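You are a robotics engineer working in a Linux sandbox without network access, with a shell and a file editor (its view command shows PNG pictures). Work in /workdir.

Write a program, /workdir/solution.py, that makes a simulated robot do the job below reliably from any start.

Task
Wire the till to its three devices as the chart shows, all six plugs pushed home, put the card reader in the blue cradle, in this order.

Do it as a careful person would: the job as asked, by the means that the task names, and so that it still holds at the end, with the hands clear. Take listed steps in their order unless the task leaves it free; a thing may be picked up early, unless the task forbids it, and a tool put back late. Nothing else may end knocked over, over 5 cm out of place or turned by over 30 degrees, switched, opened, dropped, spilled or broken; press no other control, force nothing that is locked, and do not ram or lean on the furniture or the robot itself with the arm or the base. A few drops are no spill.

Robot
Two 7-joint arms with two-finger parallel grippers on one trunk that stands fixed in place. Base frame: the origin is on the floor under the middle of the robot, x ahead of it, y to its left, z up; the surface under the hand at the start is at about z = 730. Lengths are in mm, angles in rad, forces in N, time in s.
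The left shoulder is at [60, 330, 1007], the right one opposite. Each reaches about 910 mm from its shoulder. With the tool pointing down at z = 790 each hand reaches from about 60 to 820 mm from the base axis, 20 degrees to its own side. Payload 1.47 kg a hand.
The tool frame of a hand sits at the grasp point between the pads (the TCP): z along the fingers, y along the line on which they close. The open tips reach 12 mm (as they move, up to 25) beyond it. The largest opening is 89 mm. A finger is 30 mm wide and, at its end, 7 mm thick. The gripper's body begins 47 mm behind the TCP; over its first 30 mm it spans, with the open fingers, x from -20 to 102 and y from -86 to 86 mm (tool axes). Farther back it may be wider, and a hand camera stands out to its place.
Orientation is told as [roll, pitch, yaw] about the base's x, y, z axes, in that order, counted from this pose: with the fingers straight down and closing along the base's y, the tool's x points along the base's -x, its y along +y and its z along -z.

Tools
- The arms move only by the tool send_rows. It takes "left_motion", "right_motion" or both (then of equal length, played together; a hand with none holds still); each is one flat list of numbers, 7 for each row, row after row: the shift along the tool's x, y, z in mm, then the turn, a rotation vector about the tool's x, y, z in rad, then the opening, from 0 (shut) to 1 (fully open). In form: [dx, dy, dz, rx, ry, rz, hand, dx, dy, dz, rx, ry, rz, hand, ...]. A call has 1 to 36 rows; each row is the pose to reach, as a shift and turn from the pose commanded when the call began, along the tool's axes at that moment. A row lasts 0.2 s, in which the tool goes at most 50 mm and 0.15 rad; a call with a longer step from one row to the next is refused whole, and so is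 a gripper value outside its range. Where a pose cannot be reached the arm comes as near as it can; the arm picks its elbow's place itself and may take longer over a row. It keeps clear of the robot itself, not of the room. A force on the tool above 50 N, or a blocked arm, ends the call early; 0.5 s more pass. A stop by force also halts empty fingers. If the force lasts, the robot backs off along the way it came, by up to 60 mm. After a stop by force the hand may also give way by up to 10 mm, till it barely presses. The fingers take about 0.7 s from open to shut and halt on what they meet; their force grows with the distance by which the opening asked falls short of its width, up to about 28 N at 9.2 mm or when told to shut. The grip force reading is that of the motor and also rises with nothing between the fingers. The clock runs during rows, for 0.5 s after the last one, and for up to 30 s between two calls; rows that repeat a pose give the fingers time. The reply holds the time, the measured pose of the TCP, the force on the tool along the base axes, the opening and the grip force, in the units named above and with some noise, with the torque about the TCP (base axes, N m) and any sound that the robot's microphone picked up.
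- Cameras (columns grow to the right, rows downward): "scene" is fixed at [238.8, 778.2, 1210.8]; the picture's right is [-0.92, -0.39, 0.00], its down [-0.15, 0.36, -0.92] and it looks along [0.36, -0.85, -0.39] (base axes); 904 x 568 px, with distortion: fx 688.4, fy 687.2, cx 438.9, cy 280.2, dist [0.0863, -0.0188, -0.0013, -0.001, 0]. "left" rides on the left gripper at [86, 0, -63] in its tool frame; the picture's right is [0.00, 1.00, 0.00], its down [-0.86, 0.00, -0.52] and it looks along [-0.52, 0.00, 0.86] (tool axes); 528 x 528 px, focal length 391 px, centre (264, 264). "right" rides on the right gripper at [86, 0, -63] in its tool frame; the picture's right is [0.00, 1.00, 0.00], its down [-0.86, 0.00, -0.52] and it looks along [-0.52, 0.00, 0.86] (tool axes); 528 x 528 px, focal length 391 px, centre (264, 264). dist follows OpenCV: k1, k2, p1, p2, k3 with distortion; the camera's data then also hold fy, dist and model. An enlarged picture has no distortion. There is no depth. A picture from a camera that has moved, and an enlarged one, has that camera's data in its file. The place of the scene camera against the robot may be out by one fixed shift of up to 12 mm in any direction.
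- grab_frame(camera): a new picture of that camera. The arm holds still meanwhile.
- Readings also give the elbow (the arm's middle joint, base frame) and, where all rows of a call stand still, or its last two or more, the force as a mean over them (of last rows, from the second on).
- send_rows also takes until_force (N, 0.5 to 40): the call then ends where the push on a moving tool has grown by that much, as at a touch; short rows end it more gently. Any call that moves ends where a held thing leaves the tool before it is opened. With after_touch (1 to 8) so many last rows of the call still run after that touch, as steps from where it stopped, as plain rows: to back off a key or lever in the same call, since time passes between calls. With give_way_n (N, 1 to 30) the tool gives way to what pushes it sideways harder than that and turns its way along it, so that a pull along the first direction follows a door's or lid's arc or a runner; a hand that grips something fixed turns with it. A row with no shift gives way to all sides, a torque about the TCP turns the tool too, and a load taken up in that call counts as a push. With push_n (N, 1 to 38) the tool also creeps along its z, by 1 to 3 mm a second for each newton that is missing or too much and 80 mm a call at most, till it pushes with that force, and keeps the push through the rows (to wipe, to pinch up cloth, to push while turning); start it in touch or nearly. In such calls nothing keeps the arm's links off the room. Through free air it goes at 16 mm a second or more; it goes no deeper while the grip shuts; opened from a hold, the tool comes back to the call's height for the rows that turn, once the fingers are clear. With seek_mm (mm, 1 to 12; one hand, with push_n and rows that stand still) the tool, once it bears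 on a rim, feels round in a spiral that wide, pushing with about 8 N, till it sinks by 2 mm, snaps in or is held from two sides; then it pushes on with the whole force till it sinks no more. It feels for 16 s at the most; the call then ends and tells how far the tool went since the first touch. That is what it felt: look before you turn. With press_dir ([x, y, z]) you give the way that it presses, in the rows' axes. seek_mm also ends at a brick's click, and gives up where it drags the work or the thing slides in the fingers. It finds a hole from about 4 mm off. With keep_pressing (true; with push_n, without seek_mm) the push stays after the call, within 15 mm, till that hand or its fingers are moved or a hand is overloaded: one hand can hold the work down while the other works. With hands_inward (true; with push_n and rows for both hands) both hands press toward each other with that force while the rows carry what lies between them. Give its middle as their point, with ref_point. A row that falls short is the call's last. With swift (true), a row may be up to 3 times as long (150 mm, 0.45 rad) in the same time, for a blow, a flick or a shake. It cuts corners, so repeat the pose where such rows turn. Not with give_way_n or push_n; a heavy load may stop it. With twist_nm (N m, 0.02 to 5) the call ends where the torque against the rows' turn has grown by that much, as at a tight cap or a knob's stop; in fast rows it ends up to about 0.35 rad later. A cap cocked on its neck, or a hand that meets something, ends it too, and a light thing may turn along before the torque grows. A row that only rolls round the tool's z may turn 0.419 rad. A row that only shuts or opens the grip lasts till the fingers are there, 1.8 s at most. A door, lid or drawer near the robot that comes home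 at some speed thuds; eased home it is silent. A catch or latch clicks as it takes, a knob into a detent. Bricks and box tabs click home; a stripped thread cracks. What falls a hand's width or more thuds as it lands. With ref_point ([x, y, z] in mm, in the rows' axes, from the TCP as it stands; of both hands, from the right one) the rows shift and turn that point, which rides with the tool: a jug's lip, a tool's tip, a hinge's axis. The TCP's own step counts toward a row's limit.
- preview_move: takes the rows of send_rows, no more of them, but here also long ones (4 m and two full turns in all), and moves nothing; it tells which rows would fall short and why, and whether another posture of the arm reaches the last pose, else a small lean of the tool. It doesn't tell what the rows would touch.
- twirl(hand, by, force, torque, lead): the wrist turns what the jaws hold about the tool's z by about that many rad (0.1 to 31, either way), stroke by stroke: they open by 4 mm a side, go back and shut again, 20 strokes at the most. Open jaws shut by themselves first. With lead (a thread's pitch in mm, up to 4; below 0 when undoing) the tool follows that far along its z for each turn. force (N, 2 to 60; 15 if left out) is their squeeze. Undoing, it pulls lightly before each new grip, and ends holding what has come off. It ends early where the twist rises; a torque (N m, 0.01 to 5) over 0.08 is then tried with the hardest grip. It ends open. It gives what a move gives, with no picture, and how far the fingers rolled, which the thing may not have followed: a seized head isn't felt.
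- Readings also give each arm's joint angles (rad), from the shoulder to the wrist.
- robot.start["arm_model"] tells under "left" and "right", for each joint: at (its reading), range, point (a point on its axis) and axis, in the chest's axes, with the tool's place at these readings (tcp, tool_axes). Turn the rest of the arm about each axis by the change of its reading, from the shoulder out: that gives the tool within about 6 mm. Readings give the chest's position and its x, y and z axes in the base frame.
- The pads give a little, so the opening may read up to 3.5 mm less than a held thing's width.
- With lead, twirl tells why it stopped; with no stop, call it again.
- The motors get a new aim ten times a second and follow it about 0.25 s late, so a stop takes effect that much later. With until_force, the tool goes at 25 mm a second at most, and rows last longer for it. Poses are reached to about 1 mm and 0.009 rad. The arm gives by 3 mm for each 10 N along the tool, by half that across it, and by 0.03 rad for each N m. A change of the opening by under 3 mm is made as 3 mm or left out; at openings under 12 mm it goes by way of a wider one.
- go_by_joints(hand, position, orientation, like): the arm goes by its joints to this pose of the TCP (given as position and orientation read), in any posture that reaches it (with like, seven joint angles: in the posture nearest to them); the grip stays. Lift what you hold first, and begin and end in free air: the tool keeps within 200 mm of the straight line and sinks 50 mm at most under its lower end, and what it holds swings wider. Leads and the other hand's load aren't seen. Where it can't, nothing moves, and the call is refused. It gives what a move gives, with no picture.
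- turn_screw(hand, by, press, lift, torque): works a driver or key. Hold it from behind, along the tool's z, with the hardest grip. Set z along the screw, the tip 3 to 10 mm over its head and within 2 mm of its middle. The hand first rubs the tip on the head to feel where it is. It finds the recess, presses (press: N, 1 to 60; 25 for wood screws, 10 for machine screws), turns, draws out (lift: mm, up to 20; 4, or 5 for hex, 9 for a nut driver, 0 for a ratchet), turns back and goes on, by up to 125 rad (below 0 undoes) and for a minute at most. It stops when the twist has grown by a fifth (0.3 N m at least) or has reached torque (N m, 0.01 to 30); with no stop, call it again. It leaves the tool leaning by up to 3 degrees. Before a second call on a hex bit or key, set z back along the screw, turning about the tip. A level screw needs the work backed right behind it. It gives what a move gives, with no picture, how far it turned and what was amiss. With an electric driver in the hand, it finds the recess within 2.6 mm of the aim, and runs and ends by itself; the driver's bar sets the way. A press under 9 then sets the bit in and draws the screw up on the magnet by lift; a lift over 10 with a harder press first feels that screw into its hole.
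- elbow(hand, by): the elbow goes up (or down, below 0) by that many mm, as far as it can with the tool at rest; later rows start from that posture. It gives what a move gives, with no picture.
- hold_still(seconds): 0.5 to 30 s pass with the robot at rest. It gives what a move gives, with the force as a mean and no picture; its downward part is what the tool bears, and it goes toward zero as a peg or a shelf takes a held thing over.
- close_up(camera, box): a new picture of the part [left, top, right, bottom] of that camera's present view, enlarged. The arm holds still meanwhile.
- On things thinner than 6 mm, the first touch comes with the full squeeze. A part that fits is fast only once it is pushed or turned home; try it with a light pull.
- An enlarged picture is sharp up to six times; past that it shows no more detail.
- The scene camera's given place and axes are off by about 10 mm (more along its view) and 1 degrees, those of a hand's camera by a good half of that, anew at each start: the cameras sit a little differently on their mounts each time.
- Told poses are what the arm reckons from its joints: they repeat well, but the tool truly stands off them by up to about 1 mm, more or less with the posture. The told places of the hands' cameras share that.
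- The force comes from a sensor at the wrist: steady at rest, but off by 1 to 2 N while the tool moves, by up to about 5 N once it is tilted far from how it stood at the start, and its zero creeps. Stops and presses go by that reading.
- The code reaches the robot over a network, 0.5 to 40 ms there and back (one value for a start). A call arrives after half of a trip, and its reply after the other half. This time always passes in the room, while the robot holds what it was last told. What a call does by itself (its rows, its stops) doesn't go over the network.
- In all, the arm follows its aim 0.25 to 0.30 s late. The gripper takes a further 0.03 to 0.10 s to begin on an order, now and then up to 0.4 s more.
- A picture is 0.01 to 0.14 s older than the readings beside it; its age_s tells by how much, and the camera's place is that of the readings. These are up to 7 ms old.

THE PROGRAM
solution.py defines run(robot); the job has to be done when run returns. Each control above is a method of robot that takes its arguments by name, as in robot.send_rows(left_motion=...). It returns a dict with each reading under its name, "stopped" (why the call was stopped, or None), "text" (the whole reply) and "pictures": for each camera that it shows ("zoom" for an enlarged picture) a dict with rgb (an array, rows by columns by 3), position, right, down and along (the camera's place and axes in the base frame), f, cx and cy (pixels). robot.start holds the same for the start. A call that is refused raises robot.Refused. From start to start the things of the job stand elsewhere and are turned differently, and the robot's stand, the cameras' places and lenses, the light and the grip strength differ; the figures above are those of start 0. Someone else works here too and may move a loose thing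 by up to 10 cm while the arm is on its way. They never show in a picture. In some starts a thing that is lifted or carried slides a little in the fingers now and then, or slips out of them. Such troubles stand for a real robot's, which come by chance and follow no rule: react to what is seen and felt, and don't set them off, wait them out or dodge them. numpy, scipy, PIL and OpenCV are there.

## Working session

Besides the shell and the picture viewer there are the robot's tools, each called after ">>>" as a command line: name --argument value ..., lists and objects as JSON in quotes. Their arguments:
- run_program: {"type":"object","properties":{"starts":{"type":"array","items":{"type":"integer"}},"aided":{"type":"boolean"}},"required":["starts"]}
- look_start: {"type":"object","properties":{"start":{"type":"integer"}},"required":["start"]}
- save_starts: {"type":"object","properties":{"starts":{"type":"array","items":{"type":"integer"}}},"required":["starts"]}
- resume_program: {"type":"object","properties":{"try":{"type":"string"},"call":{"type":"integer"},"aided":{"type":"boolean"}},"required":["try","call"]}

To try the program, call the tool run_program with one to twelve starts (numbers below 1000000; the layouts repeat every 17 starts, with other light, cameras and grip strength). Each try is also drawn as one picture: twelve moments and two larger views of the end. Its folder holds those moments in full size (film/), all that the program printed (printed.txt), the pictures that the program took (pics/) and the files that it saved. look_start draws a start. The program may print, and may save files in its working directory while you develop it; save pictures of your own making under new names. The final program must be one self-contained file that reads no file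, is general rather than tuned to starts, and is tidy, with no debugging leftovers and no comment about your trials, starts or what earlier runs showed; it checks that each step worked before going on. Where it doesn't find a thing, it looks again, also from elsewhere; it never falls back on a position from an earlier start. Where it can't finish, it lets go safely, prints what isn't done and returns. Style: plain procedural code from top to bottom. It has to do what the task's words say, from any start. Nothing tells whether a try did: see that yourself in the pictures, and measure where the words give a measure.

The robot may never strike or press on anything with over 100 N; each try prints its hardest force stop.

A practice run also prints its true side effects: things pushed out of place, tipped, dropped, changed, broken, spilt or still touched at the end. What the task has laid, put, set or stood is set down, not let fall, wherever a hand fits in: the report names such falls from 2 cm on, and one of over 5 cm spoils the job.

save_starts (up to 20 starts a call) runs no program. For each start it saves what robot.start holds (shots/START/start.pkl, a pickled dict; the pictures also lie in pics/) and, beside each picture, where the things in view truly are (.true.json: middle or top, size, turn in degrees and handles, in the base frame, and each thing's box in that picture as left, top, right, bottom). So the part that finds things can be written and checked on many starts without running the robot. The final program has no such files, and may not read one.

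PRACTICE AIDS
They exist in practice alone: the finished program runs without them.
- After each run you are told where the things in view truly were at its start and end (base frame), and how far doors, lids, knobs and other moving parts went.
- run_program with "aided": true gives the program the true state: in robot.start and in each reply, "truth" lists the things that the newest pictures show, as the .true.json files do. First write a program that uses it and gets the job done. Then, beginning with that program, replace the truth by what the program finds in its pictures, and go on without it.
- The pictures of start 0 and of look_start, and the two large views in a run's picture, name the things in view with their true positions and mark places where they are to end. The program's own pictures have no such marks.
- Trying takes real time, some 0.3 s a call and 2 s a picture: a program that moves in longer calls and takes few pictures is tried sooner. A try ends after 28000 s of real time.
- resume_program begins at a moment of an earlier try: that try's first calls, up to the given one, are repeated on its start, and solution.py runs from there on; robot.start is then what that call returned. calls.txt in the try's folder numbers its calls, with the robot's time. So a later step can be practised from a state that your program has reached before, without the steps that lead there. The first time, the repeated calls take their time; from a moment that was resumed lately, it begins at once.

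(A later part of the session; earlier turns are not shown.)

>>> run_program --starts '[0,7]' --aided true

```text
start 0: the program ran to its end; ended at 745 s after 504 calls; force stops 1, the hardest at 50 N; side effects: none; picture: runs/007_start0/film.png
truly, at the start (base frame, mm): blue lead middle [467.0, 225.0, 733.0]; blue plug middle [561.0, 318.0, 737.0], turned -88.0 degrees; blue plug middle [566.0, 138.0, 737.0], turned -88.0 degrees; yellow lead middle [422.0, 53.0, 734.0]; yellow plug middle [501.0, 181.0, 738.0], turned -79.0 degrees; yellow plug middle [544.0, -35.0, 737.0], turned -79.0 degrees; red lead middle [442.0, -166.0, 733.0]; red plug middle [568.0, -125.0, 737.0], turned -115.0 degrees; red plug middle [491.0, -288.0, 737.0], turned -115.0 degrees; card reader middle [613.0, -397.0, 744.0], turned -63.0 degrees; blue cradle top [743.0, -165.0, 760.0], turned -90.0 degrees
truly, at the end (base frame, mm): blue lead middle [548.0, 232.0, 741.0]; blue plug middle [639.0, 340.0, 754.0], turned -89.0 degrees; blue plug middle [639.0, 126.0, 755.0], turned -92.0 degrees; yellow lead middle [553.0, -152.0, 740.0]; yellow plug middle [641.0, -25.0, 754.0], turned -90.0 degrees; yellow plug middle [641.0, -295.0, 754.0], turned -90.0 degrees; red lead middle [520.0, -81.0, 738.0]; red plug middle [637.0, 49.0, 754.0], turned -88.0 degrees; red plug middle [484.0, -260.0, 737.0], turned -173.0 degrees; card reader middle [613.0, -397.0, 744.0], turned -63.0 degrees; blue cradle top [743.0, -165.0, 760.0], turned -90.0 degrees; party balloon pack middle [547.0, -540.0, 787.0], turned -88.0 degrees; party whistle pack middle [547.0, -620.0, 787.0], turned -87.0 degrees; birthday candle pack middle [547.0, -700.0, 787.0], turned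 -94.0 degrees; party whistle pack middle [613.0, -540.0, 787.0], turned -88.0 degrees; birthday candle pack middle [613.0, -620.0, 787.0], turned -87.0 degrees
Not done: the blue plug is not in the printer.
Not done: the card reader is not in its cradle.

start 7: the program ran to its end; ended at 606 s after 410 calls; force stops 0; side effects: none; picture: runs/007_start7/film.png
truly, at the start (base frame, mm): blue lead middle [562.0, 333.0, 733.0]; blue plug middle [661.0, 421.0, 737.0], turned -91.0 degrees; blue plug middle [657.0, 241.0, 737.0], turned -91.0 degrees; yellow lead middle [512.0, 34.0, 733.0]; yellow plug middle [579.0, 168.0, 737.0], turned -74.0 degrees; yellow plug middle [641.0, -43.0, 737.0], turned -74.0 degrees; red lead middle [562.0, -226.0, 733.0]; red plug middle [661.0, -138.0, 737.0], turned -92.0 degrees; red plug middle [656.0, -318.0, 737.0], turned -92.0 degrees; card reader middle [552.0, -427.0, 744.0], turned 168.0 degrees; blue cradle top [793.0, -215.0, 760.0], turned -90.0 degrees; tomato price ticket middle [529.0, 625.0, 757.0], turned -90.0 degrees; breadcrumb price ticket middle [529.0, 700.0, 757.0], turned -90.0 degrees; ticket holder middle [530.0, 700.0, 738.0], turned -90.0 degrees
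truly, at the end (base frame, mm): blue lead middle [648.0, -37.0, 751.0]; blue plug middle [657.0, 89.0, 737.0], turned -47.0 degrees; blue plug middle [640.0, -8.0, 759.0], turned 51.0 degrees; yellow lead middle [600.0, -209.0, 744.0]; yellow plug middle [688.0, -75.0, 755.0], turned -91.0 degrees; yellow plug middle [691.0, -345.0, 755.0], turned -90.0 degrees; red lead middle [598.0, -125.0, 739.0]; red plug middle [688.0, -3.0, 754.0], turned -81.0 degrees; red plug middle [689.0, -215.0, 754.0], turned -90.0 degrees; card reader middle [552.0, -427.0, 744.0], turned 168.0 degrees; blue cradle top [793.0, -215.0, 760.0], turned -90.0 degrees; tomato price ticket middle [529.0, 625.0, 757.0], turned -90.0 degrees; party balloon pack middle [597.0, -590.0, 787.0], turned -88.0 degrees; breadcrumb price ticket middle [529.0, 700.0, 757.0], turned -90.0 degrees; ticket holder middle [530.0, 700.0, 738.0], turned -90.0 degrees; party whistle pack middle [597.0, -670.0, 787.0], turned -87.0 degrees
Not done: the blue plug is not in the printer.
Not done: the card reader is not in its cradle.
```

```bash
cd /workdir; ls runs/007_start0; grep -v '^   [0-9]' runs/007_start0/log.txt | cut -c1-220 | head -230
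```

```text
calls.txt
d01_scene.jpg
d01_scene.pkl
d02_hand.jpg
d02_hand.pkl
d03_scene.jpg
d03_scene.pkl
d04_hand.jpg
d04_hand.pkl
d05_scene.jpg
d05_scene.pkl
d06_scene.jpg
d06_scene.pkl
d07_hand.jpg
d07_hand.pkl
d08_scene.jpg
d08_scene.pkl
d09_hand.jpg
d09_hand.pkl
d10_scene.jpg
d10_scene.pkl
d11_hand.jpg
d11_hand.pkl
d12_scene.jpg
d12_scene.pkl
d13_scene.jpg
d13_scene.pkl
d14_hand.jpg
d14_hand.pkl
d15_scene.jpg
d15_scene.pkl
d16_hand.jpg
d16_hand.pkl
d17_scene.jpg
d17_scene.pkl
d18_scene.jpg
d18_scene.pkl
film
film.png
log.txt
pics
printed.txt
solution.py
fix left [-2.43  1.31  7.08 -1.25  8.08  2.4 ]
fix right [  4.24  -1.    -4.24   2.48  -0.02 -12.32]
till [655.    50.   753.75] 3.42
socket blue [655.93 124.94 752.47] [ 0.93 -0.06 -1.28] 6 0.26
socket red [655.75  49.74 752.48] [ 0.75 -0.26 -1.27] 6 0.25
socket yellow [655.27 -25.61 752.94] [ 0.27 -0.61 -0.81] 4 0.21
reader [ 614.2 -399.   742.7] 0.45 0.81 0.55
SCENE 3 [('b', -94, 270, 7, 2, 1.89, ''), ('b', -89, 88, 7, 0, 1.94, ''), ('r', -163, -339, 7, -25, 1.89, ''), ('r', -88, -176, 7, -25, 1.9, ''), ('y', -114, -86, 7, 11, 1.95, ''), ('y', -157, 131, 7, 12, 1.9, '')]
  saved d01_scene real 72
  plan insert_plug blue printer left [-7.    1.2   0.17  0.  ] 0.61
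  plan insert_plug blue till left [-7.    1.2   0.17  0.  ] 0.03
  plan insert_plug red till right [-7.    1.2   0.17  0.  ] 1.32
  plan shift_plug red till right [-7.    1.2   0.17  0.  ] 1.57
  plan insert_plug yellow scanner right [-7.    1.2   0.17  0.  ] 3.04
  plan shift_plug yellow scanner left [-7.    1.2   0.17  0.  ] 1.7
DO insert_plug blue ('blue', 'till') left [-7.    1.2   0.17  0.  ] [567. 138. 735.]  call 50
  truth blue plug [ 2.2  0.8 -2.6] -0.1 [566.0, 138.0, 737.0] 90 1.0
  reaim [1.6 0.3 0. ] 0.027
  touch 1.9
  in hand [ 0.66  1.18 -2.54] [-0.002 -0.006 -0.006] 0.9
socket blue [654.29 125.21 754.02] [-1.36  0.52  1.39] 1 0.14
  cam in tool [ 86.33   0.58 -63.95] [ 0.8  0.6 -0.2]
  truth blue plug [ 1.   0.8 -0.4] -0.6 [600.0, 125.0, 754.0] 90 0
  saved d02_hand real 102
  before push [-3.11  0.02  0.36]
  after push False [-3.52  0.99  2.41]
  after push 2 False [2.21 0.67 1.38]
  seated? ('blue', 'till') [-5.02 -0.32 -1.88] [0.006 0.007 0.016] 1.0
RESULT False
reader [ 614.1 -399.1  742.7] 0.48 0.82 0.58
SCENE 3 [('b', -94, 269, 7, 7, 1.91, ''), ('b', -11, 81, 8, 1, 1.83, ''), ('r', -163, -339, 7, -25, 1.9, ''), ('r', -87, -177, 7, -25, 1.9, ''), ('y', -113, -87, 7, 11, 1.95, ''), ('y', -157, 131, 7, 11, 1.95, '')]
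  saved d03_scene real 171
  plan insert_plug blue printer left [-7.    1.2   0.17  0.  ] 0.56
  plan insert_plug blue till right [-7.    1.2   0.17  0.  ] 0.97
  plan insert_plug red till right [-7.    1.2   0.17  0.  ] 1.27
  plan shift_plug red till right [-7.    1.2   0.17  0.  ] 1.52
  plan insert_plug yellow scanner right [-7.    1.2   0.17  0.  ] 2.99
  plan shift_plug yellow scanner right [-7.    1.2   0.17  0.  ] 1.7
DO insert_plug blue ('blue', 'printer') left [-7.    1.2   0.17  0.  ] [562. 318. 736.]  call 91
  truth blue plug [ 2.1  0.1 -2.5] -0.4 [561.0, 318.0, 737.0] 90 0.95
  reaim [ 1.9 -0.1  0. ] 0.005
  touch 2.1
  in hand [ 2.31  0.98 -4.38] [-0.005  0.009  0.005] 0.9
socket blue [654.14 340.03 754.2 ] [-1.5   0.34  1.57] 1 0.33
  cam in tool [ 86.59   0.26 -63.87] [-0.4  0.6  0.8]
  truth blue plug [-1.1  0.3  0.4] 0.3 [600.0, 341.0, 754.0] 90 0
  saved d04_hand real 209
  before push [-2.8   0.04  0.18]
  after push True [0.47 0.54 0.91]
  seated? ('blue', 'printer') [4.63 0.21 1.68] [ 0.01  -0.084 -0.003] 0.85
RESULT False
reader [ 613.9 -399.1  742.6] 0.46 0.83 0.58
SCENE 3 [('b', -11, 82, 8, 1, 1.83, ''), ('b', -14, 291, 7, -161, 1.3, ''), ('r', -164, -339, 7, -25, 1.9, ''), ('r', -87, -176, 7, -25, 1.91, ''), ('y', -114, -86, 7, 11, 1.95, ''), ('y', -128, 156, 7, 16, 1.89, '')]
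  saved d05_scene real 257
  plan insert_plug blue till right [-7.    1.2   0.17  0.  ] 0.97
  plan insert_plug red till right [-7.    1.2   0.17  0.  ] 1.27
  plan shift_plug red till right [-7.    1.2   0.17  0.  ] 1.52
  plan insert_plug yellow scanner right [-7.    1.2   0.17  0.  ] 3.29
  plan shift_plug yellow scanner right [-7.    1.2   0.17  0.  ] 1.71
DO insert_plug blue ('blue', 'till') right [-7.    1.2   0.17  0.  ] [645. 131. 737.]  call 133
  truth blue plug [ 4.5 -1.2 -6.8] -0.2 [634.0, 125.0, 752.0] 95 0.9
  reaim [-5.7 -7.3  0. ] 0.007
  touch 1.3
RESULT False
reader [ 614.2 -399.   742.7] 0.47 0.82 0.59
reader [ 613.8 -397.5  742.8] 0.51 0.82 0.49
reader [ 613.8 -397.5  742.8] 0.51 0.82 0.49
SCENE 9 [('b', -100, 68, 7, -20, 1.95, ''), ('b', -17, 297, 7, -154, 1.4, ''), ('r', -163, -339, 7, -25, 1.89, ''), ('r', -87, -176, 7, -25, 1.89, ''), ('y', -146, 160, 7, 12, 1.95, ''), ('y', -114, -86, 7, 11, 1.95, '')
  saved d06_scene real 374
  plan insert_plug blue till right [-7.    1.2   0.17  0.  ] 0.06
  plan insert_plug red till right [-7.    1.2   0.17  0.  ] 1.32
  plan shift_plug red till right [-7.    1.2   0.17  0.  ] 1.57
  plan insert_plug yellow scanner right [-7.    1.2   0.17  0.  ] 3.54
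  plan shift_plug yellow scanner left [-7.    1.2   0.17  0.  ] 1.71
DO insert_plug blue ('blue', 'till') right [-7.    1.2   0.17  0.  ] [555. 118. 735.]  call 193
  truth blue plug [ 1.6 -1.2 -2.5] -0.6 [555.0, 117.0, 737.0] 90 1.0
  reaim [ 1.6 -2.2  0. ] 0.012
  touch 1.5
  in hand [ 0.66 -0.14 -1.64] [-0.005 -0.006  0.001] 0.9
socket blue [652.71 124.65 753.67] [-1.58 -0.56 -0.36] 1 0.16
  cam in tool [ 86.52  -0.3  -63.15] [-0.6  0.4 -0.7]
  truth blue plug [ 0.3  0.  -1.2] 0.3 [599.0, 126.0, 755.0] 90 0
  saved d07_hand real 415
  before push [-3.52  0.15  0.58]
  after push True [2.81 0.47 0.12]
  seated? ('blue', 'till') [ 1.56  0.43 -0.24] [ 0.002  0.043 -0.033] 1.0
RESULT True
reader [ 614.  -399.2  742.6] 0.46 0.82 0.58
SCENE 3 [('b', -16, 290, 7, -155, 1.35, ''), ('r', -164, -339, 7, -25, 1.88, ''), ('r', -88, -176, 7, -25, 1.91, ''), ('y', -114, -86, 7, 11, 1.95, ''), ('y', -129, 153, 7, 16, 1.89, '')]
  saved d08_scene real 458
  plan insert_plug red till right [-7.    1.2   0.17  0.  ] 1.32
  plan shift_plug red till right [-7.    1.2   0.17  0.  ] 1.57
  plan insert_plug yellow scanner right [-7.    1.2   0.17  0.  ] 3.29
  plan shift_plug yellow scanner left [-7.    1.2   0.17  0.  ] 1.7
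DO insert_plug red ('red', 'till') right [-7.    1.2   0.17  0.  ] [ 568. -126.  736.]  call 235
  truth red plug [ 1.4 -1.7 -3. ] 0.1 [568.0, -125.0, 737.0] 90 1.0
  reaim [ 1.3 -0.2  0. ] 0.006
  touch 1.5
  in hand [ 0.66 -0.2  -1.55] [ 0.    -0.016  0.001] 0.9
socket red [654.58  49.8  752.71] [-1.07  0.12  0.08] 1 0.16
  cam in tool [ 86.87  -0.13 -63.28] [-0.3  0.1 -0.1]
  truth red plug [ 1.7  0.4 -2.1] 0.5 [599.0, 50.0, 755.0] 90 0
  saved d09_hand real 510
  before push [-3.58  0.94 -0.46]
  after push True [ 1.26  0.12 -0.35]
  seated? ('red', 'till') [ 1.01 -0.38 -0.75] [-0.012  0.023  0.   ] 1.0
RESULT True
reader [ 614.1 -399.1  742.6] 0.45 0.81 0.55
reader [ 615.  -398.6  742.5] 0.46 0.83 0.58
reader [ 615.  -398.6  742.5] 0.46 0.83 0.58
SCENE 9 [('b', -12, 284, 8, 178, 1.5, ''), ('r', -158, -280, 7, -69, 1.95, ''), ('y', -114, -86, 7, 10, 1.95, ''), ('y', -128, 152, 7, 18, 1.89, '')]
  saved d10_scene real 612
  plan insert_plug red cradle right [-7.    1.2   0.17  0.  ] 0.13
  plan insert_plug yellow scanner right [-7.    1.2   0.17  0.  ] 3.25
  plan shift_plug yellow scanner left [-7.    1.2   0.17  0.  ] 1.62
DO insert_plug red ('red', 'cradle') right [-7.    1.2   0.17  0.  ] [ 498. -230.  736.]  call 305
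  truth red plug [-0.8 -2.8 -3. ] -0.1 [498.0, -230.0, 737.0] 90 1.0
  reaim [-0.5 -2.2  0. ] 0.007
  touch 1.2
  in hand [ 0.49 -0.12 -1.32] [ 0.002 -0.031  0.004] 0.95
socket red [ 656.7  -165.32  752.05] [ 1.05 -0.01 -0.58] 1 0.35
  cam in tool [ 86.51  -0.09 -63.46] [ 1.1 -0.   0. ]
  truth red plug [ 2.4 -0.6 -2.8] 0.1 [598.0, -164.0, 755.0] 90 0
  saved d11_hand real 675
  before push [-3.17  0.15  0.79]
  after push True [-0.08  0.1   0.27]
  seated? ('red', 'cradle') [-1.35 -0.03  0.09] [-0.015  0.011  0.002] 1.0
RESULT True
reader [ 614.1 -399.   742.6] 0.46 0.83 0.59
SCENE 3 [('b', -10, 293, 8, -179, 1.6, ''), ('y', -128, 152, 7, 18, 1.9, ''), ('y', -113, -87, 7, 10, 1.8, '')]
  saved d12_scene real 726
  plan insert_plug yellow scanner right [-7.    1.2   0.17  0.  ] 3.81
  plan shift_plug yellow scanner left [-7.    1.2   0.17  0.  ] 2.26
DO shift_plug yellow ('yellow', 'scanner') left [-7.    1.2   0.17  0.  ] [542. -37. 736.] [ 496. -160.  736.] call 347
  truth yellow plug [ 2.   0.7 -3.2] 0.4 [544.0, -35.0, 737.0] 90 0.9
  reaim [2.2 2.3 0. ] 0.009
  touch 5.9
RESULT False
reader [ 614.1 -399.1  742.6] 0.45 0.82 0.56
reader [ 614.  -397.9  742.7] 0.5 0.82 0.54
reader [ 614.  -397.9  742.7] 0.5 0.82 0.54
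SCENE 9 [('b', -21, 287, 7, 157, 1.35, ''), ('y', -127, 154, 7, 31, 1.95, ''), ('y', -145, -158, 7, -12, 1.93, '')]
  saved d13_scene real 873
  plan insert_plug yellow till left [-7.    1.2   0.17  0.  ] 0.71
  plan insert_plug yellow scanner right [-7.    1.2   0.17  0.  ] 4.66
  plan shift_plug yellow scanner left [-7.    1.2   0.17  0.  ] 3.16
DO insert_plug yellow ('yellow', 'till') left [-7.    1.2   0.17  0.  ] [529. 203. 736.]  call 406
  truth yellow plug [ 1.2  2.3 -4.2] -0.4 [531.0, 203.0, 738.0] 90 0.95
  reaim [2.  1.2 0. ] 0.004
  touch 4.0
  in hand [-3.09  0.63 -1.36] [-0.01  -0.039 -0.003] 1.0
socket yellow [655.5  -24.87 753.65] [-0.15  0.44  1.02] 1 0.13
  cam in tool [ 86.14   0.33 -63.59] [-1.1  1.4  0.2]
  truth yellow plug [ 3.5  0.7 -2.1] -0.4 [599.0, -26.0, 755.0] 90 0
  saved d14_hand real 933
  before push [-2.49 -0.48  1.28]
  after push False [-2.95  0.06 -0.28]
  after push 2 True [ 6.96  0.09 -2.23]
  seated? ('yellow', 'till') [-0.   -0.12 -0.96] [-0.004  0.005  0.005] 1.0
RESULT True
reader [ 613.9 -399.2  742.6] 0.49 0.83 0.57
SCENE 3 [('b', -10, 293, 8, -180, 1.59, ''), ('y', -146, -156, 7, 6, 1.93, '')]
  saved d15_scene real 1028
  plan insert_plug yellow scanner right [-7.    1.2   0.17  0.  ] 0.99
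DO insert_plug yellow ('yellow', 'scanner') right [-7.    1.2   0.17  0.  ] [ 509. -107.  736.]  call 447
  truth yellow plug [ 2.2 -0.2 -3.8] 0.8 [511.0, -105.0, 737.0] 90 0.9
  reaim [2.5 1.3 0. ] 0.009
  touch 5.1
  in hand [ 0.41 -0.51 -2.28] [ 0.006 -0.087 -0.003] 1.0
socket yellow [ 655.31 -295.17  752.82] [-0.34  0.14  0.19] 1 0.27
  cam in tool [ 86.73  -0.54 -63.61] [-0.4  0.9 -0.4]
  truth yellow plug [ 3.4 -0.4 -2.8] -0.6 [596.0, -295.0, 756.0] 93 0
  saved d16_hand real 1084
  before push [-2.83 -0.49 -0.07]
  after push False [-1.49 -0.34 -0.87]
  after push 2 True [ 4.41 -0.03 -3.02]
  seated? ('yellow', 'scanner') [-0.25  0.23 -1.18] [-0.002  0.008 -0.001] 1.0
RESULT True
reader [ 613.9 -399.2  742.6] 0.45 0.83 0.57
SCENE 3 [('b', -14, 292, 8, -171, 1.45, '')]
  saved d17_scene real 1151
reader [ 614.2 -399.2  742.6] 0.45 0.82 0.54
SCENE 3 [('b', -9, 293, 8, -180, 1.6, '')]
  saved d18_scene real 1171
Not done: the blue plug is not in the printer.
Not done: the card reader is not in its cradle.
```

View /workdir/runs/007_start0/film.png

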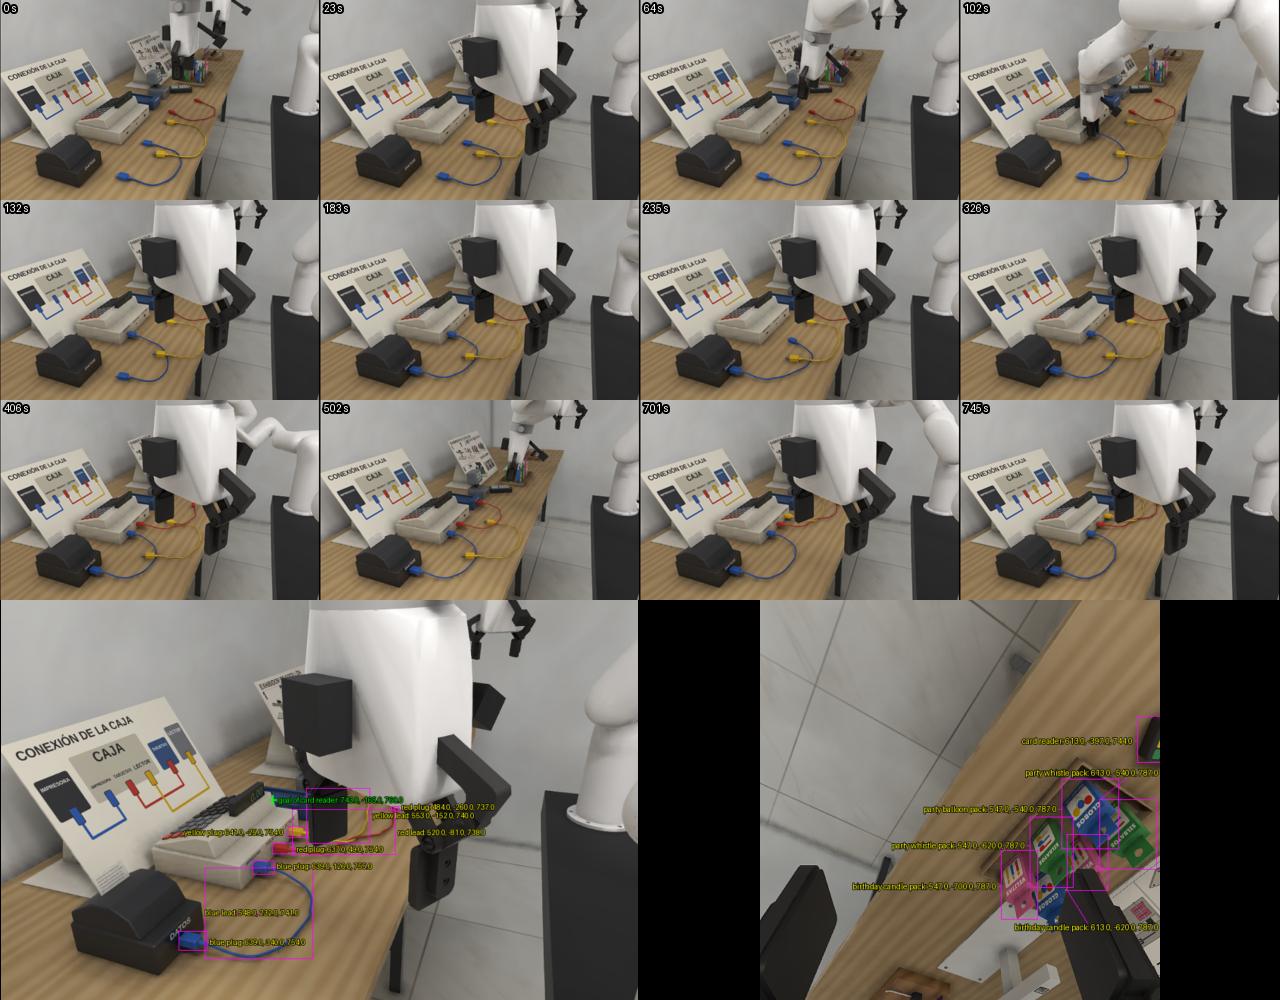

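```bash
cd /workdir && cat > mont.py <<'E'
import sys,glob,cv2,numpy as np
d,kind=sys.argv[1],sys.argv[2]
fs=sorted(glob.glob(f'runs/{d}/d*_{kind}.jpg'))
if len(sys.argv)>3: fs=[f for f in fs if int(f.split('/d')[-1][:2]) in map(int,sys.argv[3].split(','))]
ims=[]
for f in fs:
    im=cv2.imread(f)
    if kind=='scene': im=im[60:,60:]; im=cv2.resize(im,None,fx=0.72,fy=0.72,interpolation=cv2.INTER_AREA)
    else: im=cv2.resize(im,(400,400),interpolation=cv2.INTER_AREA)
    cv2.putText(im,f.split('/')[-1][:3],(5,20),0,0.7,(255,255,255),2); ims.append(im)
n=2 if kind=='scene' else 4
while len(ims)%n: ims.append(ims[0]*0)
cv2.imwrite('m.jpg',np.vstack([np.hstack(ims[i:i+n]) for i in range(0,len(ims),n)]))
E
python mont.py 007_start0 scene 1,3,5,8,10,12,13,17; cp m.jpg m1.jpg; python mont.py 007_start0 hand; awk '/^DO/{n++} n==1' runs/007_start0/log.txt | cut -c1-250 | head -50
```

```text
DO insert_plug blue ('blue', 'till') left [-7.    1.2   0.17  0.  ] [567. 138. 735.]  call 50
   64 l go_b [486.8, 138.0, 953.0] [0.003, -0.168, 0.003] F[0.3, 0.0, 1.4] w88.9 j3,7 0.012,-2.627   
   65 l send [541.6, 137.6, 846.5] [0.002, -0.171, 0.011] F[0.6, 0.1, 1.6] w88.9 j3,7 -0.009,-2.637   
  truth blue plug [ 2.2  0.8 -2.6] -0.1 [566.0, 138.0, 737.0] 90 1.0
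  reaim [1.6 0.3 0. ] 0.027
   67 l send [546.0, 138.0, 821.1] [-0.005, -0.167, 0.031] F[0.6, -0.5, 0.9] w37.2 j3,7 -0.01,-2.616   
   68 l send [552.3, 138.6, 791.1] [0.0, -0.173, 0.04] F[0.7, -0.2, 0.9] w37.2 j3,7 -0.019,-2.59   
   70 l send [556.6, 138.2, 764.4] [0.0, -0.173, 0.031] F[0.3, -0.2, 1.1] w37.2 j3,7 -0.019,-2.588 {'until_force': 4.0}  
   71 l send [556.4, 138.3, 760.8] [0.0, -0.173, 0.031] F[0.6, -0.2, 1.1] w37.2 j3,7 -0.019,-2.587 {'until_force': 4.0}  
   72 l send [556.5, 138.0, 756.6] [0.0, -0.173, 0.031] F[0.7, 0.0, 1.0] w37.2 j3,7 -0.019,-2.583 {'until_force': 3.0} stopped in row 5 (left hand): the force on the tool changed by as much as was asked; the commanded pose now li 
  touch 1.9
   73 l send [557.3, 138.6, 758.8] [0.0, -0.173, 0.031] F[0.2, -0.4, 0.9] w37.2 j3,7 -0.017,-2.587   
   74 l send [557.1, 138.3, 758.9] [-0.003, -0.166, 0.031] F[0.3, -0.3, 1.1] w18.7 j3,7 -0.009,-2.597   
   77 l send [556.6, 138.2, 800.6] [-0.003, -0.164, 0.031] F[0.5, -0.4, 0.3] w18.7 j3,7 0.012,-2.611 {'until_force': 8.0}  
   78 l send [569.7, 124.2, 800.9] [0.005, -0.171, 0.0] F[0.2, 0.1, 0.7] w18.7 j3,7 0.017,-2.613 {'until_force': 8.0}  
   80 l send [591.0, 124.5, 775.9] [-0.007, -0.166, -0.007] F[0.3, -0.1, 0.4] w18.7 j3,7 0.033,-2.653 {'until_force': 8.0}  
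  in hand [ 0.66  1.18 -2.54] [-0.002 -0.006 -0.006] 0.9
socket blue [654.29 125.21 754.02] [-1.36  0.52  1.39] 1 0.14
  cam in tool [ 86.33   0.58 -63.95] [ 0.8  0.6 -0.2]
  truth blue plug [ 1.   0.8 -0.4] -0.6 [600.0, 125.0, 754.0] 90 0
  saved d02_hand real 102
   82 l send [604.1, 123.9, 776.5] [0.002, -0.16, 0.01] F[0.3, 0.2, 0.9] w18.7 j3,7 0.026,-2.637 {'until_force': 8.0}  
   83 l send [611.5, 124.0, 775.5] [-0.002, -0.152, 0.002] F[0.7, 0.0, 0.5] w18.7 j3,7 0.037,-2.663 {'until_force': 8.0}  
   84 l send [616.7, 124.0, 776.5] [0.002, -0.161, 0.0] F[0.6, -0.1, 0.9] w18.7 j3,7 0.033,-2.66 {'until_force': 8.0}  
  before push [-3.11  0.02  0.36]
   102 l send [628.6, 124.5, 779.8] [0.026, -0.015, -0.012] F[-11.1, 1.8, -2.1] w18.7 j3,7 0.093,-2.721 {'push_n': 24.0, 'seek_mm': 3.0}  ['the left tool went since the first touch: [5.0, 0.5, 4.1]']
  after push False [-3.52  0.99  2.41]
   103 l send [634.8, 124.0, 778.9] [0.033, 0.005, -0.011] F[-29.1, 4.7, 4.2] w19.2 j3,7 0.094,-2.726 {'push_n': 34.0}  
  after push 2 False [2.21 0.67 1.38]
   105 l send [634.9, 124.2, 779.1] [0.028, 0.004, -0.011] F[0.0, 0.2, 0.1] w34.8 j3,7 0.099,-2.728   
   106 l send [639.6, 124.3, 782.9] [0.031, -0.007, -0.009] F[-0.4, 0.0, 0.5] w35.1 j3,7 0.098,-2.723 {'until_force': 8.0} stopped in row 2 (left hand): the force on the tool changed by as much as was asked; the commanded pose now li 
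   107 l send [639.0, 123.0, 832.9] [0.031, -0.009, -0.011] F[-0.1, -0.2, 0.2] w34.8 j3,7 0.115,-2.726   
  seated? ('blue', 'till') [-5.02 -0.32 -1.88] [0.006 0.007 0.016] 1.0
RESULT False
   110 l send [579.2, 122.4, 954.0] [0.032, -0.011, -0.011] F[0.1, -0.1, 0.3] w88.9 j3,7 0.161,-2.707   
   112 l go_b [485.5, 309.3, 1048.0] [-0.002, -0.002, 0.0] F[0.4, -0.1, 0.6] w88.9 j3,7 -1.107,-2.681   
   112 l send [485.0, 310.1, 1049.2] [0.0, -0.004, 0.0] F[0.3, 0.1, 0.4] w88.9 j3,7 -1.101,-2.681   
   116 l go_b [320.3, 520.0, 1059.7] [-0.002, -0.004, 1.03] F[0.2, -0.2, 0.7] w88.9 j3,7 -0.176,-2.644   
   117 l send [319.4, 519.7, 1060.2] [0.004, 0.003, 1.03] F[0.3, 0.0, 0.6] w88.9 j3,7 -0.178,-2.644   
   120 r go_b [485.5, -76.2, 1048.6] [0.0, -0.002, -0.002] F[-0.3, 0.0, 0.1] w88.9 j3,7 0.12,-2.597   
   121 r send [485.8, -74.6, 1048.7] [0.0, -0.002, -0.002] F[-0.1, 0.1, 0.3] w88.9 j3,7 0.122,-2.594   
   124 r go_b [485.8, -280.5, 1048.3] [0.002, 0.0, 0.002] F[-0.2, 0.0, 0.3] w88.9 j3,7 -1.075,-2.697   
   125 r send [486.1, -280.7, 1048.8] [0.0, -0.002, 0.002] F[0.2, 0.3, 0.3] w88.9 j3,7 -1.073,-2.697   
reader [ 614.1 -399.1  742.7] 0.48 0.82 0.58
SCENE 3 [('b', -94, 269, 7, 7, 1.91, ''), ('b', -11, 81, 8, 1, 1.83, ''), ('r', -163, -339, 7, -25, 1.9, ''), ('r', -87, -177, 7, -25, 1.9, ''), ('y', -113, -87, 7, 11, 1.95, ''), ('y', -157, 131, 7, 11, 1.95, '')]
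  saved d03_scene real 171
  plan insert_plug blue printer left [-7.    1.2   0.17  0.  ] 0.56
  plan insert_plug blue till right [-7.    1.2   0.17  0.  ] 0.97
  plan insert_plug red till right [-7.    1.2   0.17  0.  ] 1.27
  plan shift_plug red till right [-7.    1.2   0.17  0.  ] 1.52
```

View /workdir/m1.jpg

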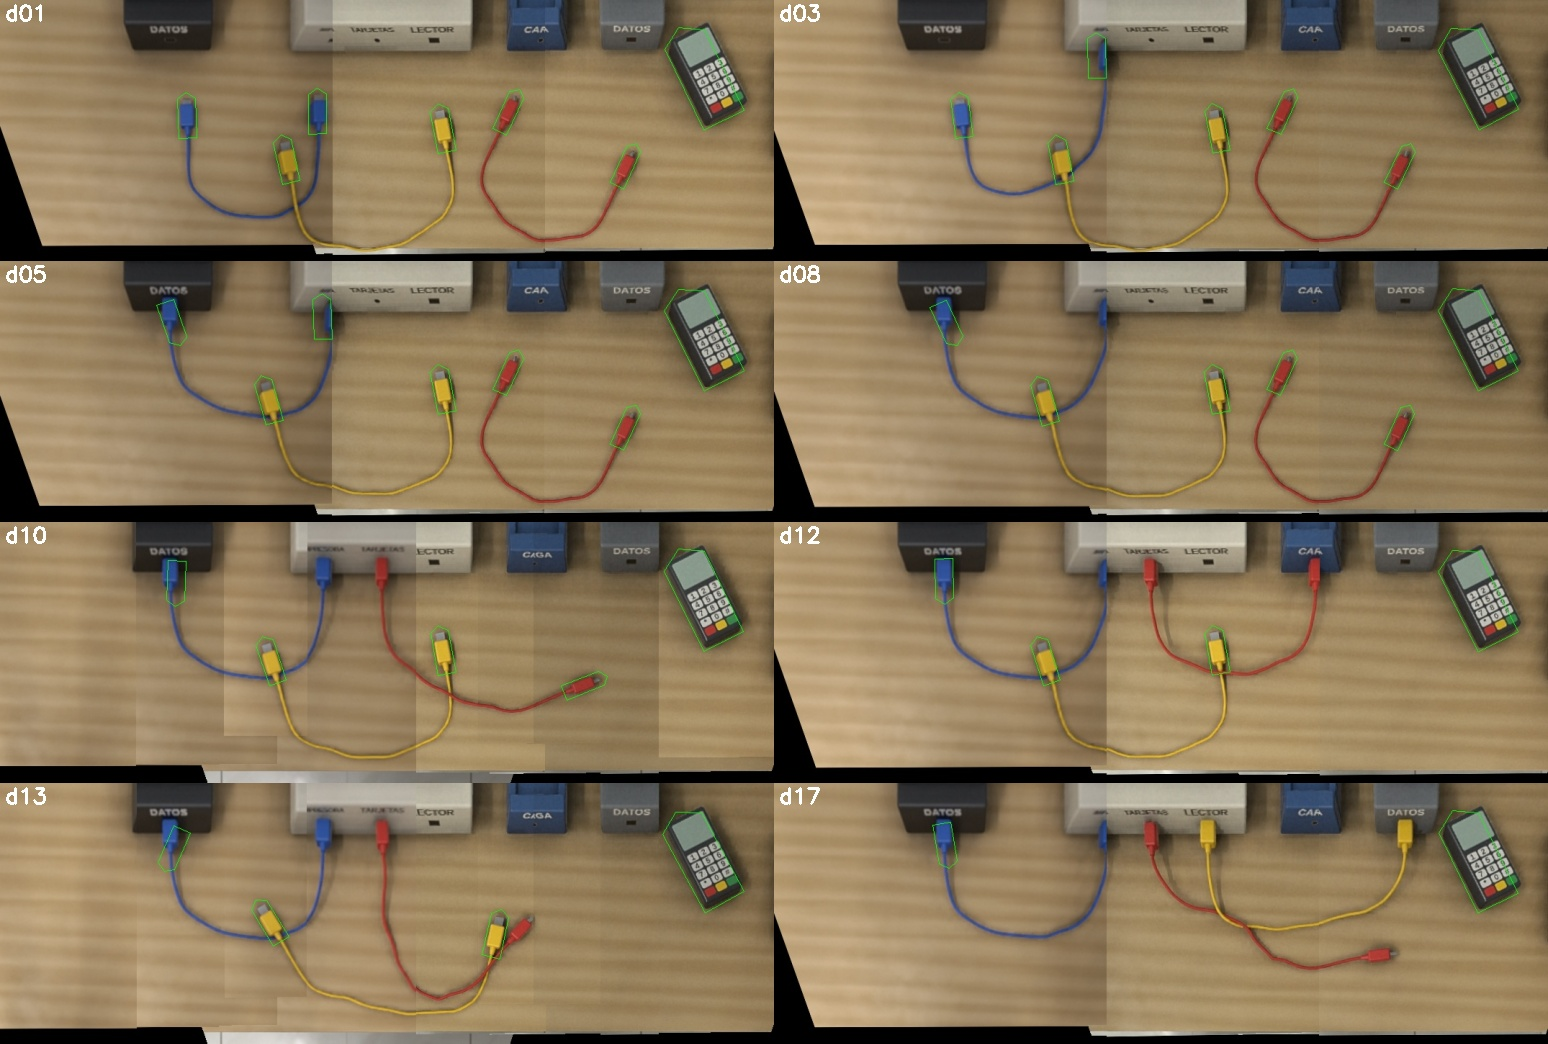

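View /workdir/m.jpg

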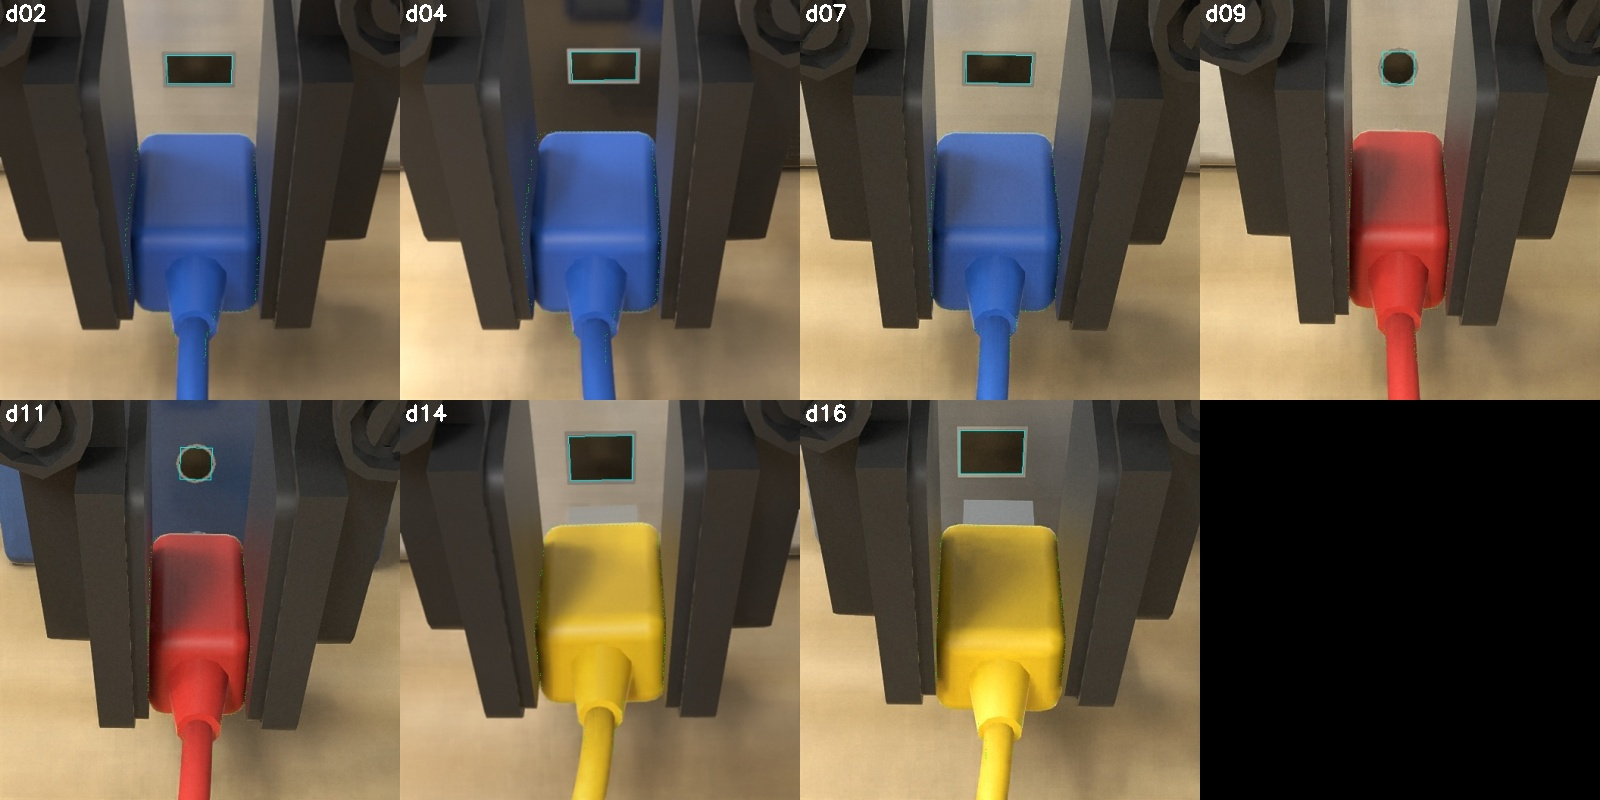

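```bash
cd /workdir && grep -h -A8 'before push' runs/007_start0/log.txt | cut -c1-210 | grep -v '^--' | sed -n 10,70p; awk '/^DO/{n++} n==7' runs/007_start0/log.txt | cut -c1-250 | head -22
```

```text
  before push [-2.8   0.04  0.18]
   164 l send [632.8, 339.0, 776.0] [0.028, -0.097, -0.002] F[-1.0, 0.3, 1.1] w18.7 j3,7 0.333,-2.908 {'push_n': 24.0, 'seek_mm': 3.0} stopped in row 5 (left hand): it sank and bears again, or is held from two 
  after push True [0.47 0.54 0.91]
   164 l send [632.8, 339.0, 776.0] [0.028, -0.097, -0.002] F[0.4, 0.5, 1.0] w34.8 j3,7 0.333,-2.908   
   166 l send [631.5, 338.3, 796.0] [0.028, -0.097, -0.002] F[0.3, 0.3, 0.7] w34.8 j3,7 0.354,-2.922 {'until_force': 8.0}  
   167 l send [625.9, 337.0, 845.1] [0.028, -0.097, -0.002] F[0.1, 0.2, 0.8] w34.8 j3,7 0.398,-2.958   
  seated? ('blue', 'printer') [4.63 0.21 1.68] [ 0.01  -0.084 -0.003] 0.85
RESULT False
   169 l send [572.5, 337.1, 953.8] [0.03, -0.1, 0.002] F[0.1, 0.0, 0.8] w88.9 j3,7 0.674,-3.063   
  before push [-3.52  0.15  0.58]
   309 r send [631.8, 125.5, 776.6] [-0.011, -0.092, 0.003] F[-2.1, -0.1, 0.4] w19.2 j3,7 0.136,-2.381 {'push_n': 24.0, 'seek_mm': 3.0} stopped in row 5 (right hand): it sank and bears again, or is held from tw
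  after push True [2.81 0.47 0.12]
   310 r send [631.8, 125.4, 776.6] [-0.011, -0.092, 0.003] F[-0.4, 0.3, 0.3] w34.8 j3,7 0.136,-2.381   
   312 r send [630.4, 125.3, 796.1] [-0.011, -0.092, 0.003] F[-0.1, -0.2, 0.2] w34.8 j3,7 0.14,-2.381 {'until_force': 8.0}  
   313 r send [625.4, 125.8, 845.8] [-0.011, -0.091, 0.003] F[-0.2, 0.1, 0.4] w34.8 j3,7 0.148,-2.382   
  seated? ('blue', 'till') [ 1.56  0.43 -0.24] [ 0.002  0.043 -0.033] 1.0
RESULT True
   316 r send [571.6, 125.8, 953.6] [-0.012, -0.089, 0.003] F[0.2, 0.2, -0.1] w88.4 j3,7 0.18,-2.325   
  before push [-3.58  0.94 -0.46]
   371 r send [631.5, 50.5, 776.3] [-0.016, -0.103, 0.002] F[-1.4, 0.5, -0.1] w14.8 j3,7 0.136,-2.416 {'push_n': 24.0, 'seek_mm': 3.0} stopped in row 5 (right hand): it sank and bears again, or is held from two
  after push True [ 1.26  0.12 -0.35]
   372 r send [632.0, 50.9, 776.1] [-0.016, -0.103, 0.002] F[-0.3, 0.0, 0.5] w30.7 j3,7 0.136,-2.416   
   373 r send [629.3, 51.0, 795.8] [-0.016, -0.103, 0.004] F[-0.5, 0.2, 0.2] w30.7 j3,7 0.143,-2.416 {'until_force': 8.0}  
   374 r send [624.9, 51.6, 845.3] [-0.016, -0.103, 0.002] F[-0.1, 0.0, 0.3] w30.7 j3,7 0.159,-2.421   
  seated? ('red', 'till') [ 1.01 -0.38 -0.75] [-0.012  0.023  0.   ] 1.0
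RESULT True
   377 r send [571.1, 52.3, 952.4] [-0.014, -0.105, 0.002] F[-0.2, 0.0, 0.6] w88.9 j3,7 0.204,-2.381   
  before push [-3.17  0.15  0.79]
   476 r send [632.7, -164.9, 776.4] [-0.009, -0.078, 0.003] F[-0.5, 0.1, -0.3] w14.8 j3,7 0.248,-2.674 {'push_n': 24.0, 'seek_mm': 3.0} stopped in row 5 (right hand): it sank and bears again, or is held from t
  after push True [-0.08  0.1   0.27]
   476 r send [632.7, -164.9, 776.4] [-0.009, -0.078, 0.003] F[-0.3, -0.1, 0.3] w30.7 j3,7 0.248,-2.674   
   478 r send [631.4, -165.3, 795.9] [-0.009, -0.078, 0.003] F[-0.1, -0.1, 0.1] w30.7 j3,7 0.262,-2.683 {'until_force': 8.0}  
   479 r send [626.7, -164.0, 845.5] [-0.009, -0.078, 0.003] F[-0.4, 0.1, 0.0] w30.7 j3,7 0.293,-2.7   
  seated? ('red', 'cradle') [-1.35 -0.03  0.09] [-0.015  0.011  0.002] 1.0
RESULT True
   481 r send [573.2, -164.2, 953.4] [-0.009, -0.082, 0.005] F[-0.2, 0.0, 0.3] w88.9 j3,7 0.356,-2.742   
  before push [-2.49 -0.48  1.28]
   631 l send [626.5, -26.0, 779.1] [0.016, -0.066, 0.012] F[-8.3, 0.6, -2.2] w18.7 j3,7 0.202,-2.416 {'push_n': 24.0, 'seek_mm': 3.0}  ['the left tool went since the first touch: [4.9, -0.4, 1.3]']
  after push False [-2.95  0.06 -0.28]
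   632 l send [636.8, -26.3, 777.3] [0.03, -0.051, 0.009] F[-19.9, 5.1, -0.2] w19.2 j3,7 0.201,-2.435 {'push_n': 34.0}  ['heard: snap']
  after push 2 True [ 6.96  0.09 -2.23]
   634 l send [636.7, -26.3, 777.4] [0.03, -0.052, 0.007] F[0.7, 0.6, 0.6] w34.8 j3,7 0.202,-2.435   
   635 l send [638.5, -26.0, 778.0] [0.03, -0.056, 0.006] F[0.8, 0.2, 0.8] w34.8 j3,7 0.204,-2.435 {'until_force': 8.0} stopped in row 3 (left hand): the force on the tool changed by as much as was asked; the c
   636 l send [635.1, -28.0, 828.1] [0.03, -0.058, 0.006] F[0.5, 0.1, 0.0] w34.8 j3,7 0.222,-2.436   
  seated? ('yellow', 'till') [-0.   -0.12 -0.96] [-0.004  0.005  0.005] 1.0
  before push [-2.83 -0.49 -0.07]
   700 r send [634.6, -294.9, 780.2] [-0.004, 0.075, 0.005] F[-3.3, -0.1, -0.2] w18.7 j3,7 0.243,-2.969 {'push_n': 24.0, 'seek_mm': 3.0} stopped in row 5 (right hand): it sank and bears again, or is held from t
  after push False [-1.49 -0.34 -0.87]
   701 r send [639.6, -294.7, 777.9] [0.0, 0.043, 0.002] F[-3.7, -0.3, -1.1] w18.7 j3,7 0.243,-2.962 {'push_n': 34.0} stopped in row 5 (right hand): the force on the tool passed its limit at 50 N (the readings 
  after push 2 True [ 4.41 -0.03 -3.02]
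   702 r send [639.8, -293.3, 778.5] [0.0, 0.046, 0.002] F[-2.6, 1.9, 0.4] w34.8 j3,7 0.244,-2.96   
   704 r send [640.6, -294.4, 797.2] [0.0, 0.046, 0.0] F[-1.3, 0.3, -0.7] w34.8 j3,7 0.251,-2.965 {'until_force': 8.0}  
   705 r send [643.3, -294.9, 847.9] [-0.002, 0.046, 0.0] F[0.1, 0.0, 0.5] w34.8 j3,7 0.272,-2.978   
  seated? ('yellow', 'scanner') [-0.25  0.23 -1.18] [-0.002  0.008 -0.001] 1.0
DO shift_plug yellow ('yellow', 'scanner') left [-7.    1.2   0.17  0.  ] [542. -37. 736.] [ 496. -160.  736.] call 347
   502 l go_b [461.4, -41.9, 953.2] [0.0, -0.173, 0.175] F[0.8, 0.2, 1.6] w88.9 j3,7 0.01,-2.079   
   503 l send [517.5, -41.7, 846.1] [0.0, -0.166, 0.171] F[0.7, -0.1, 1.5] w88.9 j3,7 0.0,-2.124   
  truth yellow plug [ 2.   0.7 -3.2] 0.4 [544.0, -35.0, 737.0] 90 0.9
  reaim [2.2 2.3 0. ] 0.009
   506 l send [522.5, -38.8, 821.1] [-0.004, -0.169, 0.18] F[0.9, 0.3, 0.7] w36.9 j3,7 -0.003,-2.112   
   507 l send [528.2, -37.7, 792.0] [0.004, -0.169, 0.178] F[0.6, 0.0, 1.2] w36.9 j3,7 -0.007,-2.105   
   509 l send [531.4, -36.6, 762.9] [0.004, -0.169, 0.187] F[1.0, 1.0, 1.3] w36.9 j3,7 -0.01,-2.086 {'until_force': 4.0}  
   510 l send [534.0, -37.2, 761.4] [-0.005, -0.171, 0.18] F[0.0, 0.5, 1.5] w36.9 j3,7 -0.005,-2.098 {'until_force': 4.0}  
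   511 l send [533.9, -37.3, 760.6] [-0.005, -0.169, 0.18] F[0.2, 0.4, 2.7] w36.9 j3,7 -0.005,-2.096 {'until_force': 3.0} stopped in row 4 (left hand): the force on the tool changed by as much as was asked; the commanded pose now li 
  touch 5.9
   512 l send [533.1, -36.2, 761.4] [-0.005, -0.171, 0.18] F[0.6, -0.3, 1.5] w36.9 j3,7 -0.005,-2.096   
   513 l send [533.6, -37.3, 762.9] [-0.005, -0.171, 0.18] F[1.2, 0.3, 1.7] w19.2 j3,7 -0.003,-2.096   
   515 l send [534.1, -36.2, 799.4] [-0.005, -0.171, 0.18] F[0.6, 0.0, 1.2] w19.2 j3,7 0.012,-2.112 {'until_force': 8.0}  
   519 l send [505.1, -111.8, 798.0] [0.002, -0.174, 0.058] F[3.2, 2.8, -0.2] w19.2 j3,7 0.065,-2.087 {'until_force': 8.0} stopped in row 5 (left hand): the force on the tool changed by as much as was asked; the commanded pose now li 
   522 l send [504.5, -112.1, 764.3] [0.002, -0.176, 0.058] F[3.0, 1.9, 0.7] w19.2 j3,7 0.059,-2.066 {'until_force': 4.0}  
   523 l send [504.7, -112.0, 763.1] [0.002, -0.174, 0.058] F[3.0, 1.8, 1.6] w19.2 j3,7 0.059,-2.065 {'until_force': 3.0} stopped in row 3 (left hand): the force on the tool changed by as much as was asked; the commanded pose now li 
   524 l send [504.7, -113.0, 763.5] [0.0, -0.173, 0.056] F[3.4, 1.4, 1.5] w37.2 j3,7 0.063,-2.07   
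   525 l send [503.0, -111.6, 782.8] [-0.002, -0.176, 0.059] F[5.2, 1.5, 0.8] w37.2 j3,7 0.07,-2.07 {'until_force': 8.0}  
   526 l send [504.1, -105.5, 829.1] [0.002, -0.192, 0.077] F[19.6, 1.2, -6.2] w35.9 j3,7 0.077,-2.065   
RESULT False
   528 l send [431.4, -111.2, 957.8] [-0.006, -0.176, 0.054] F[0.4, 0.3, 1.3] w88.9 j3,7 0.166,-2.051   ['heard: pop']
```

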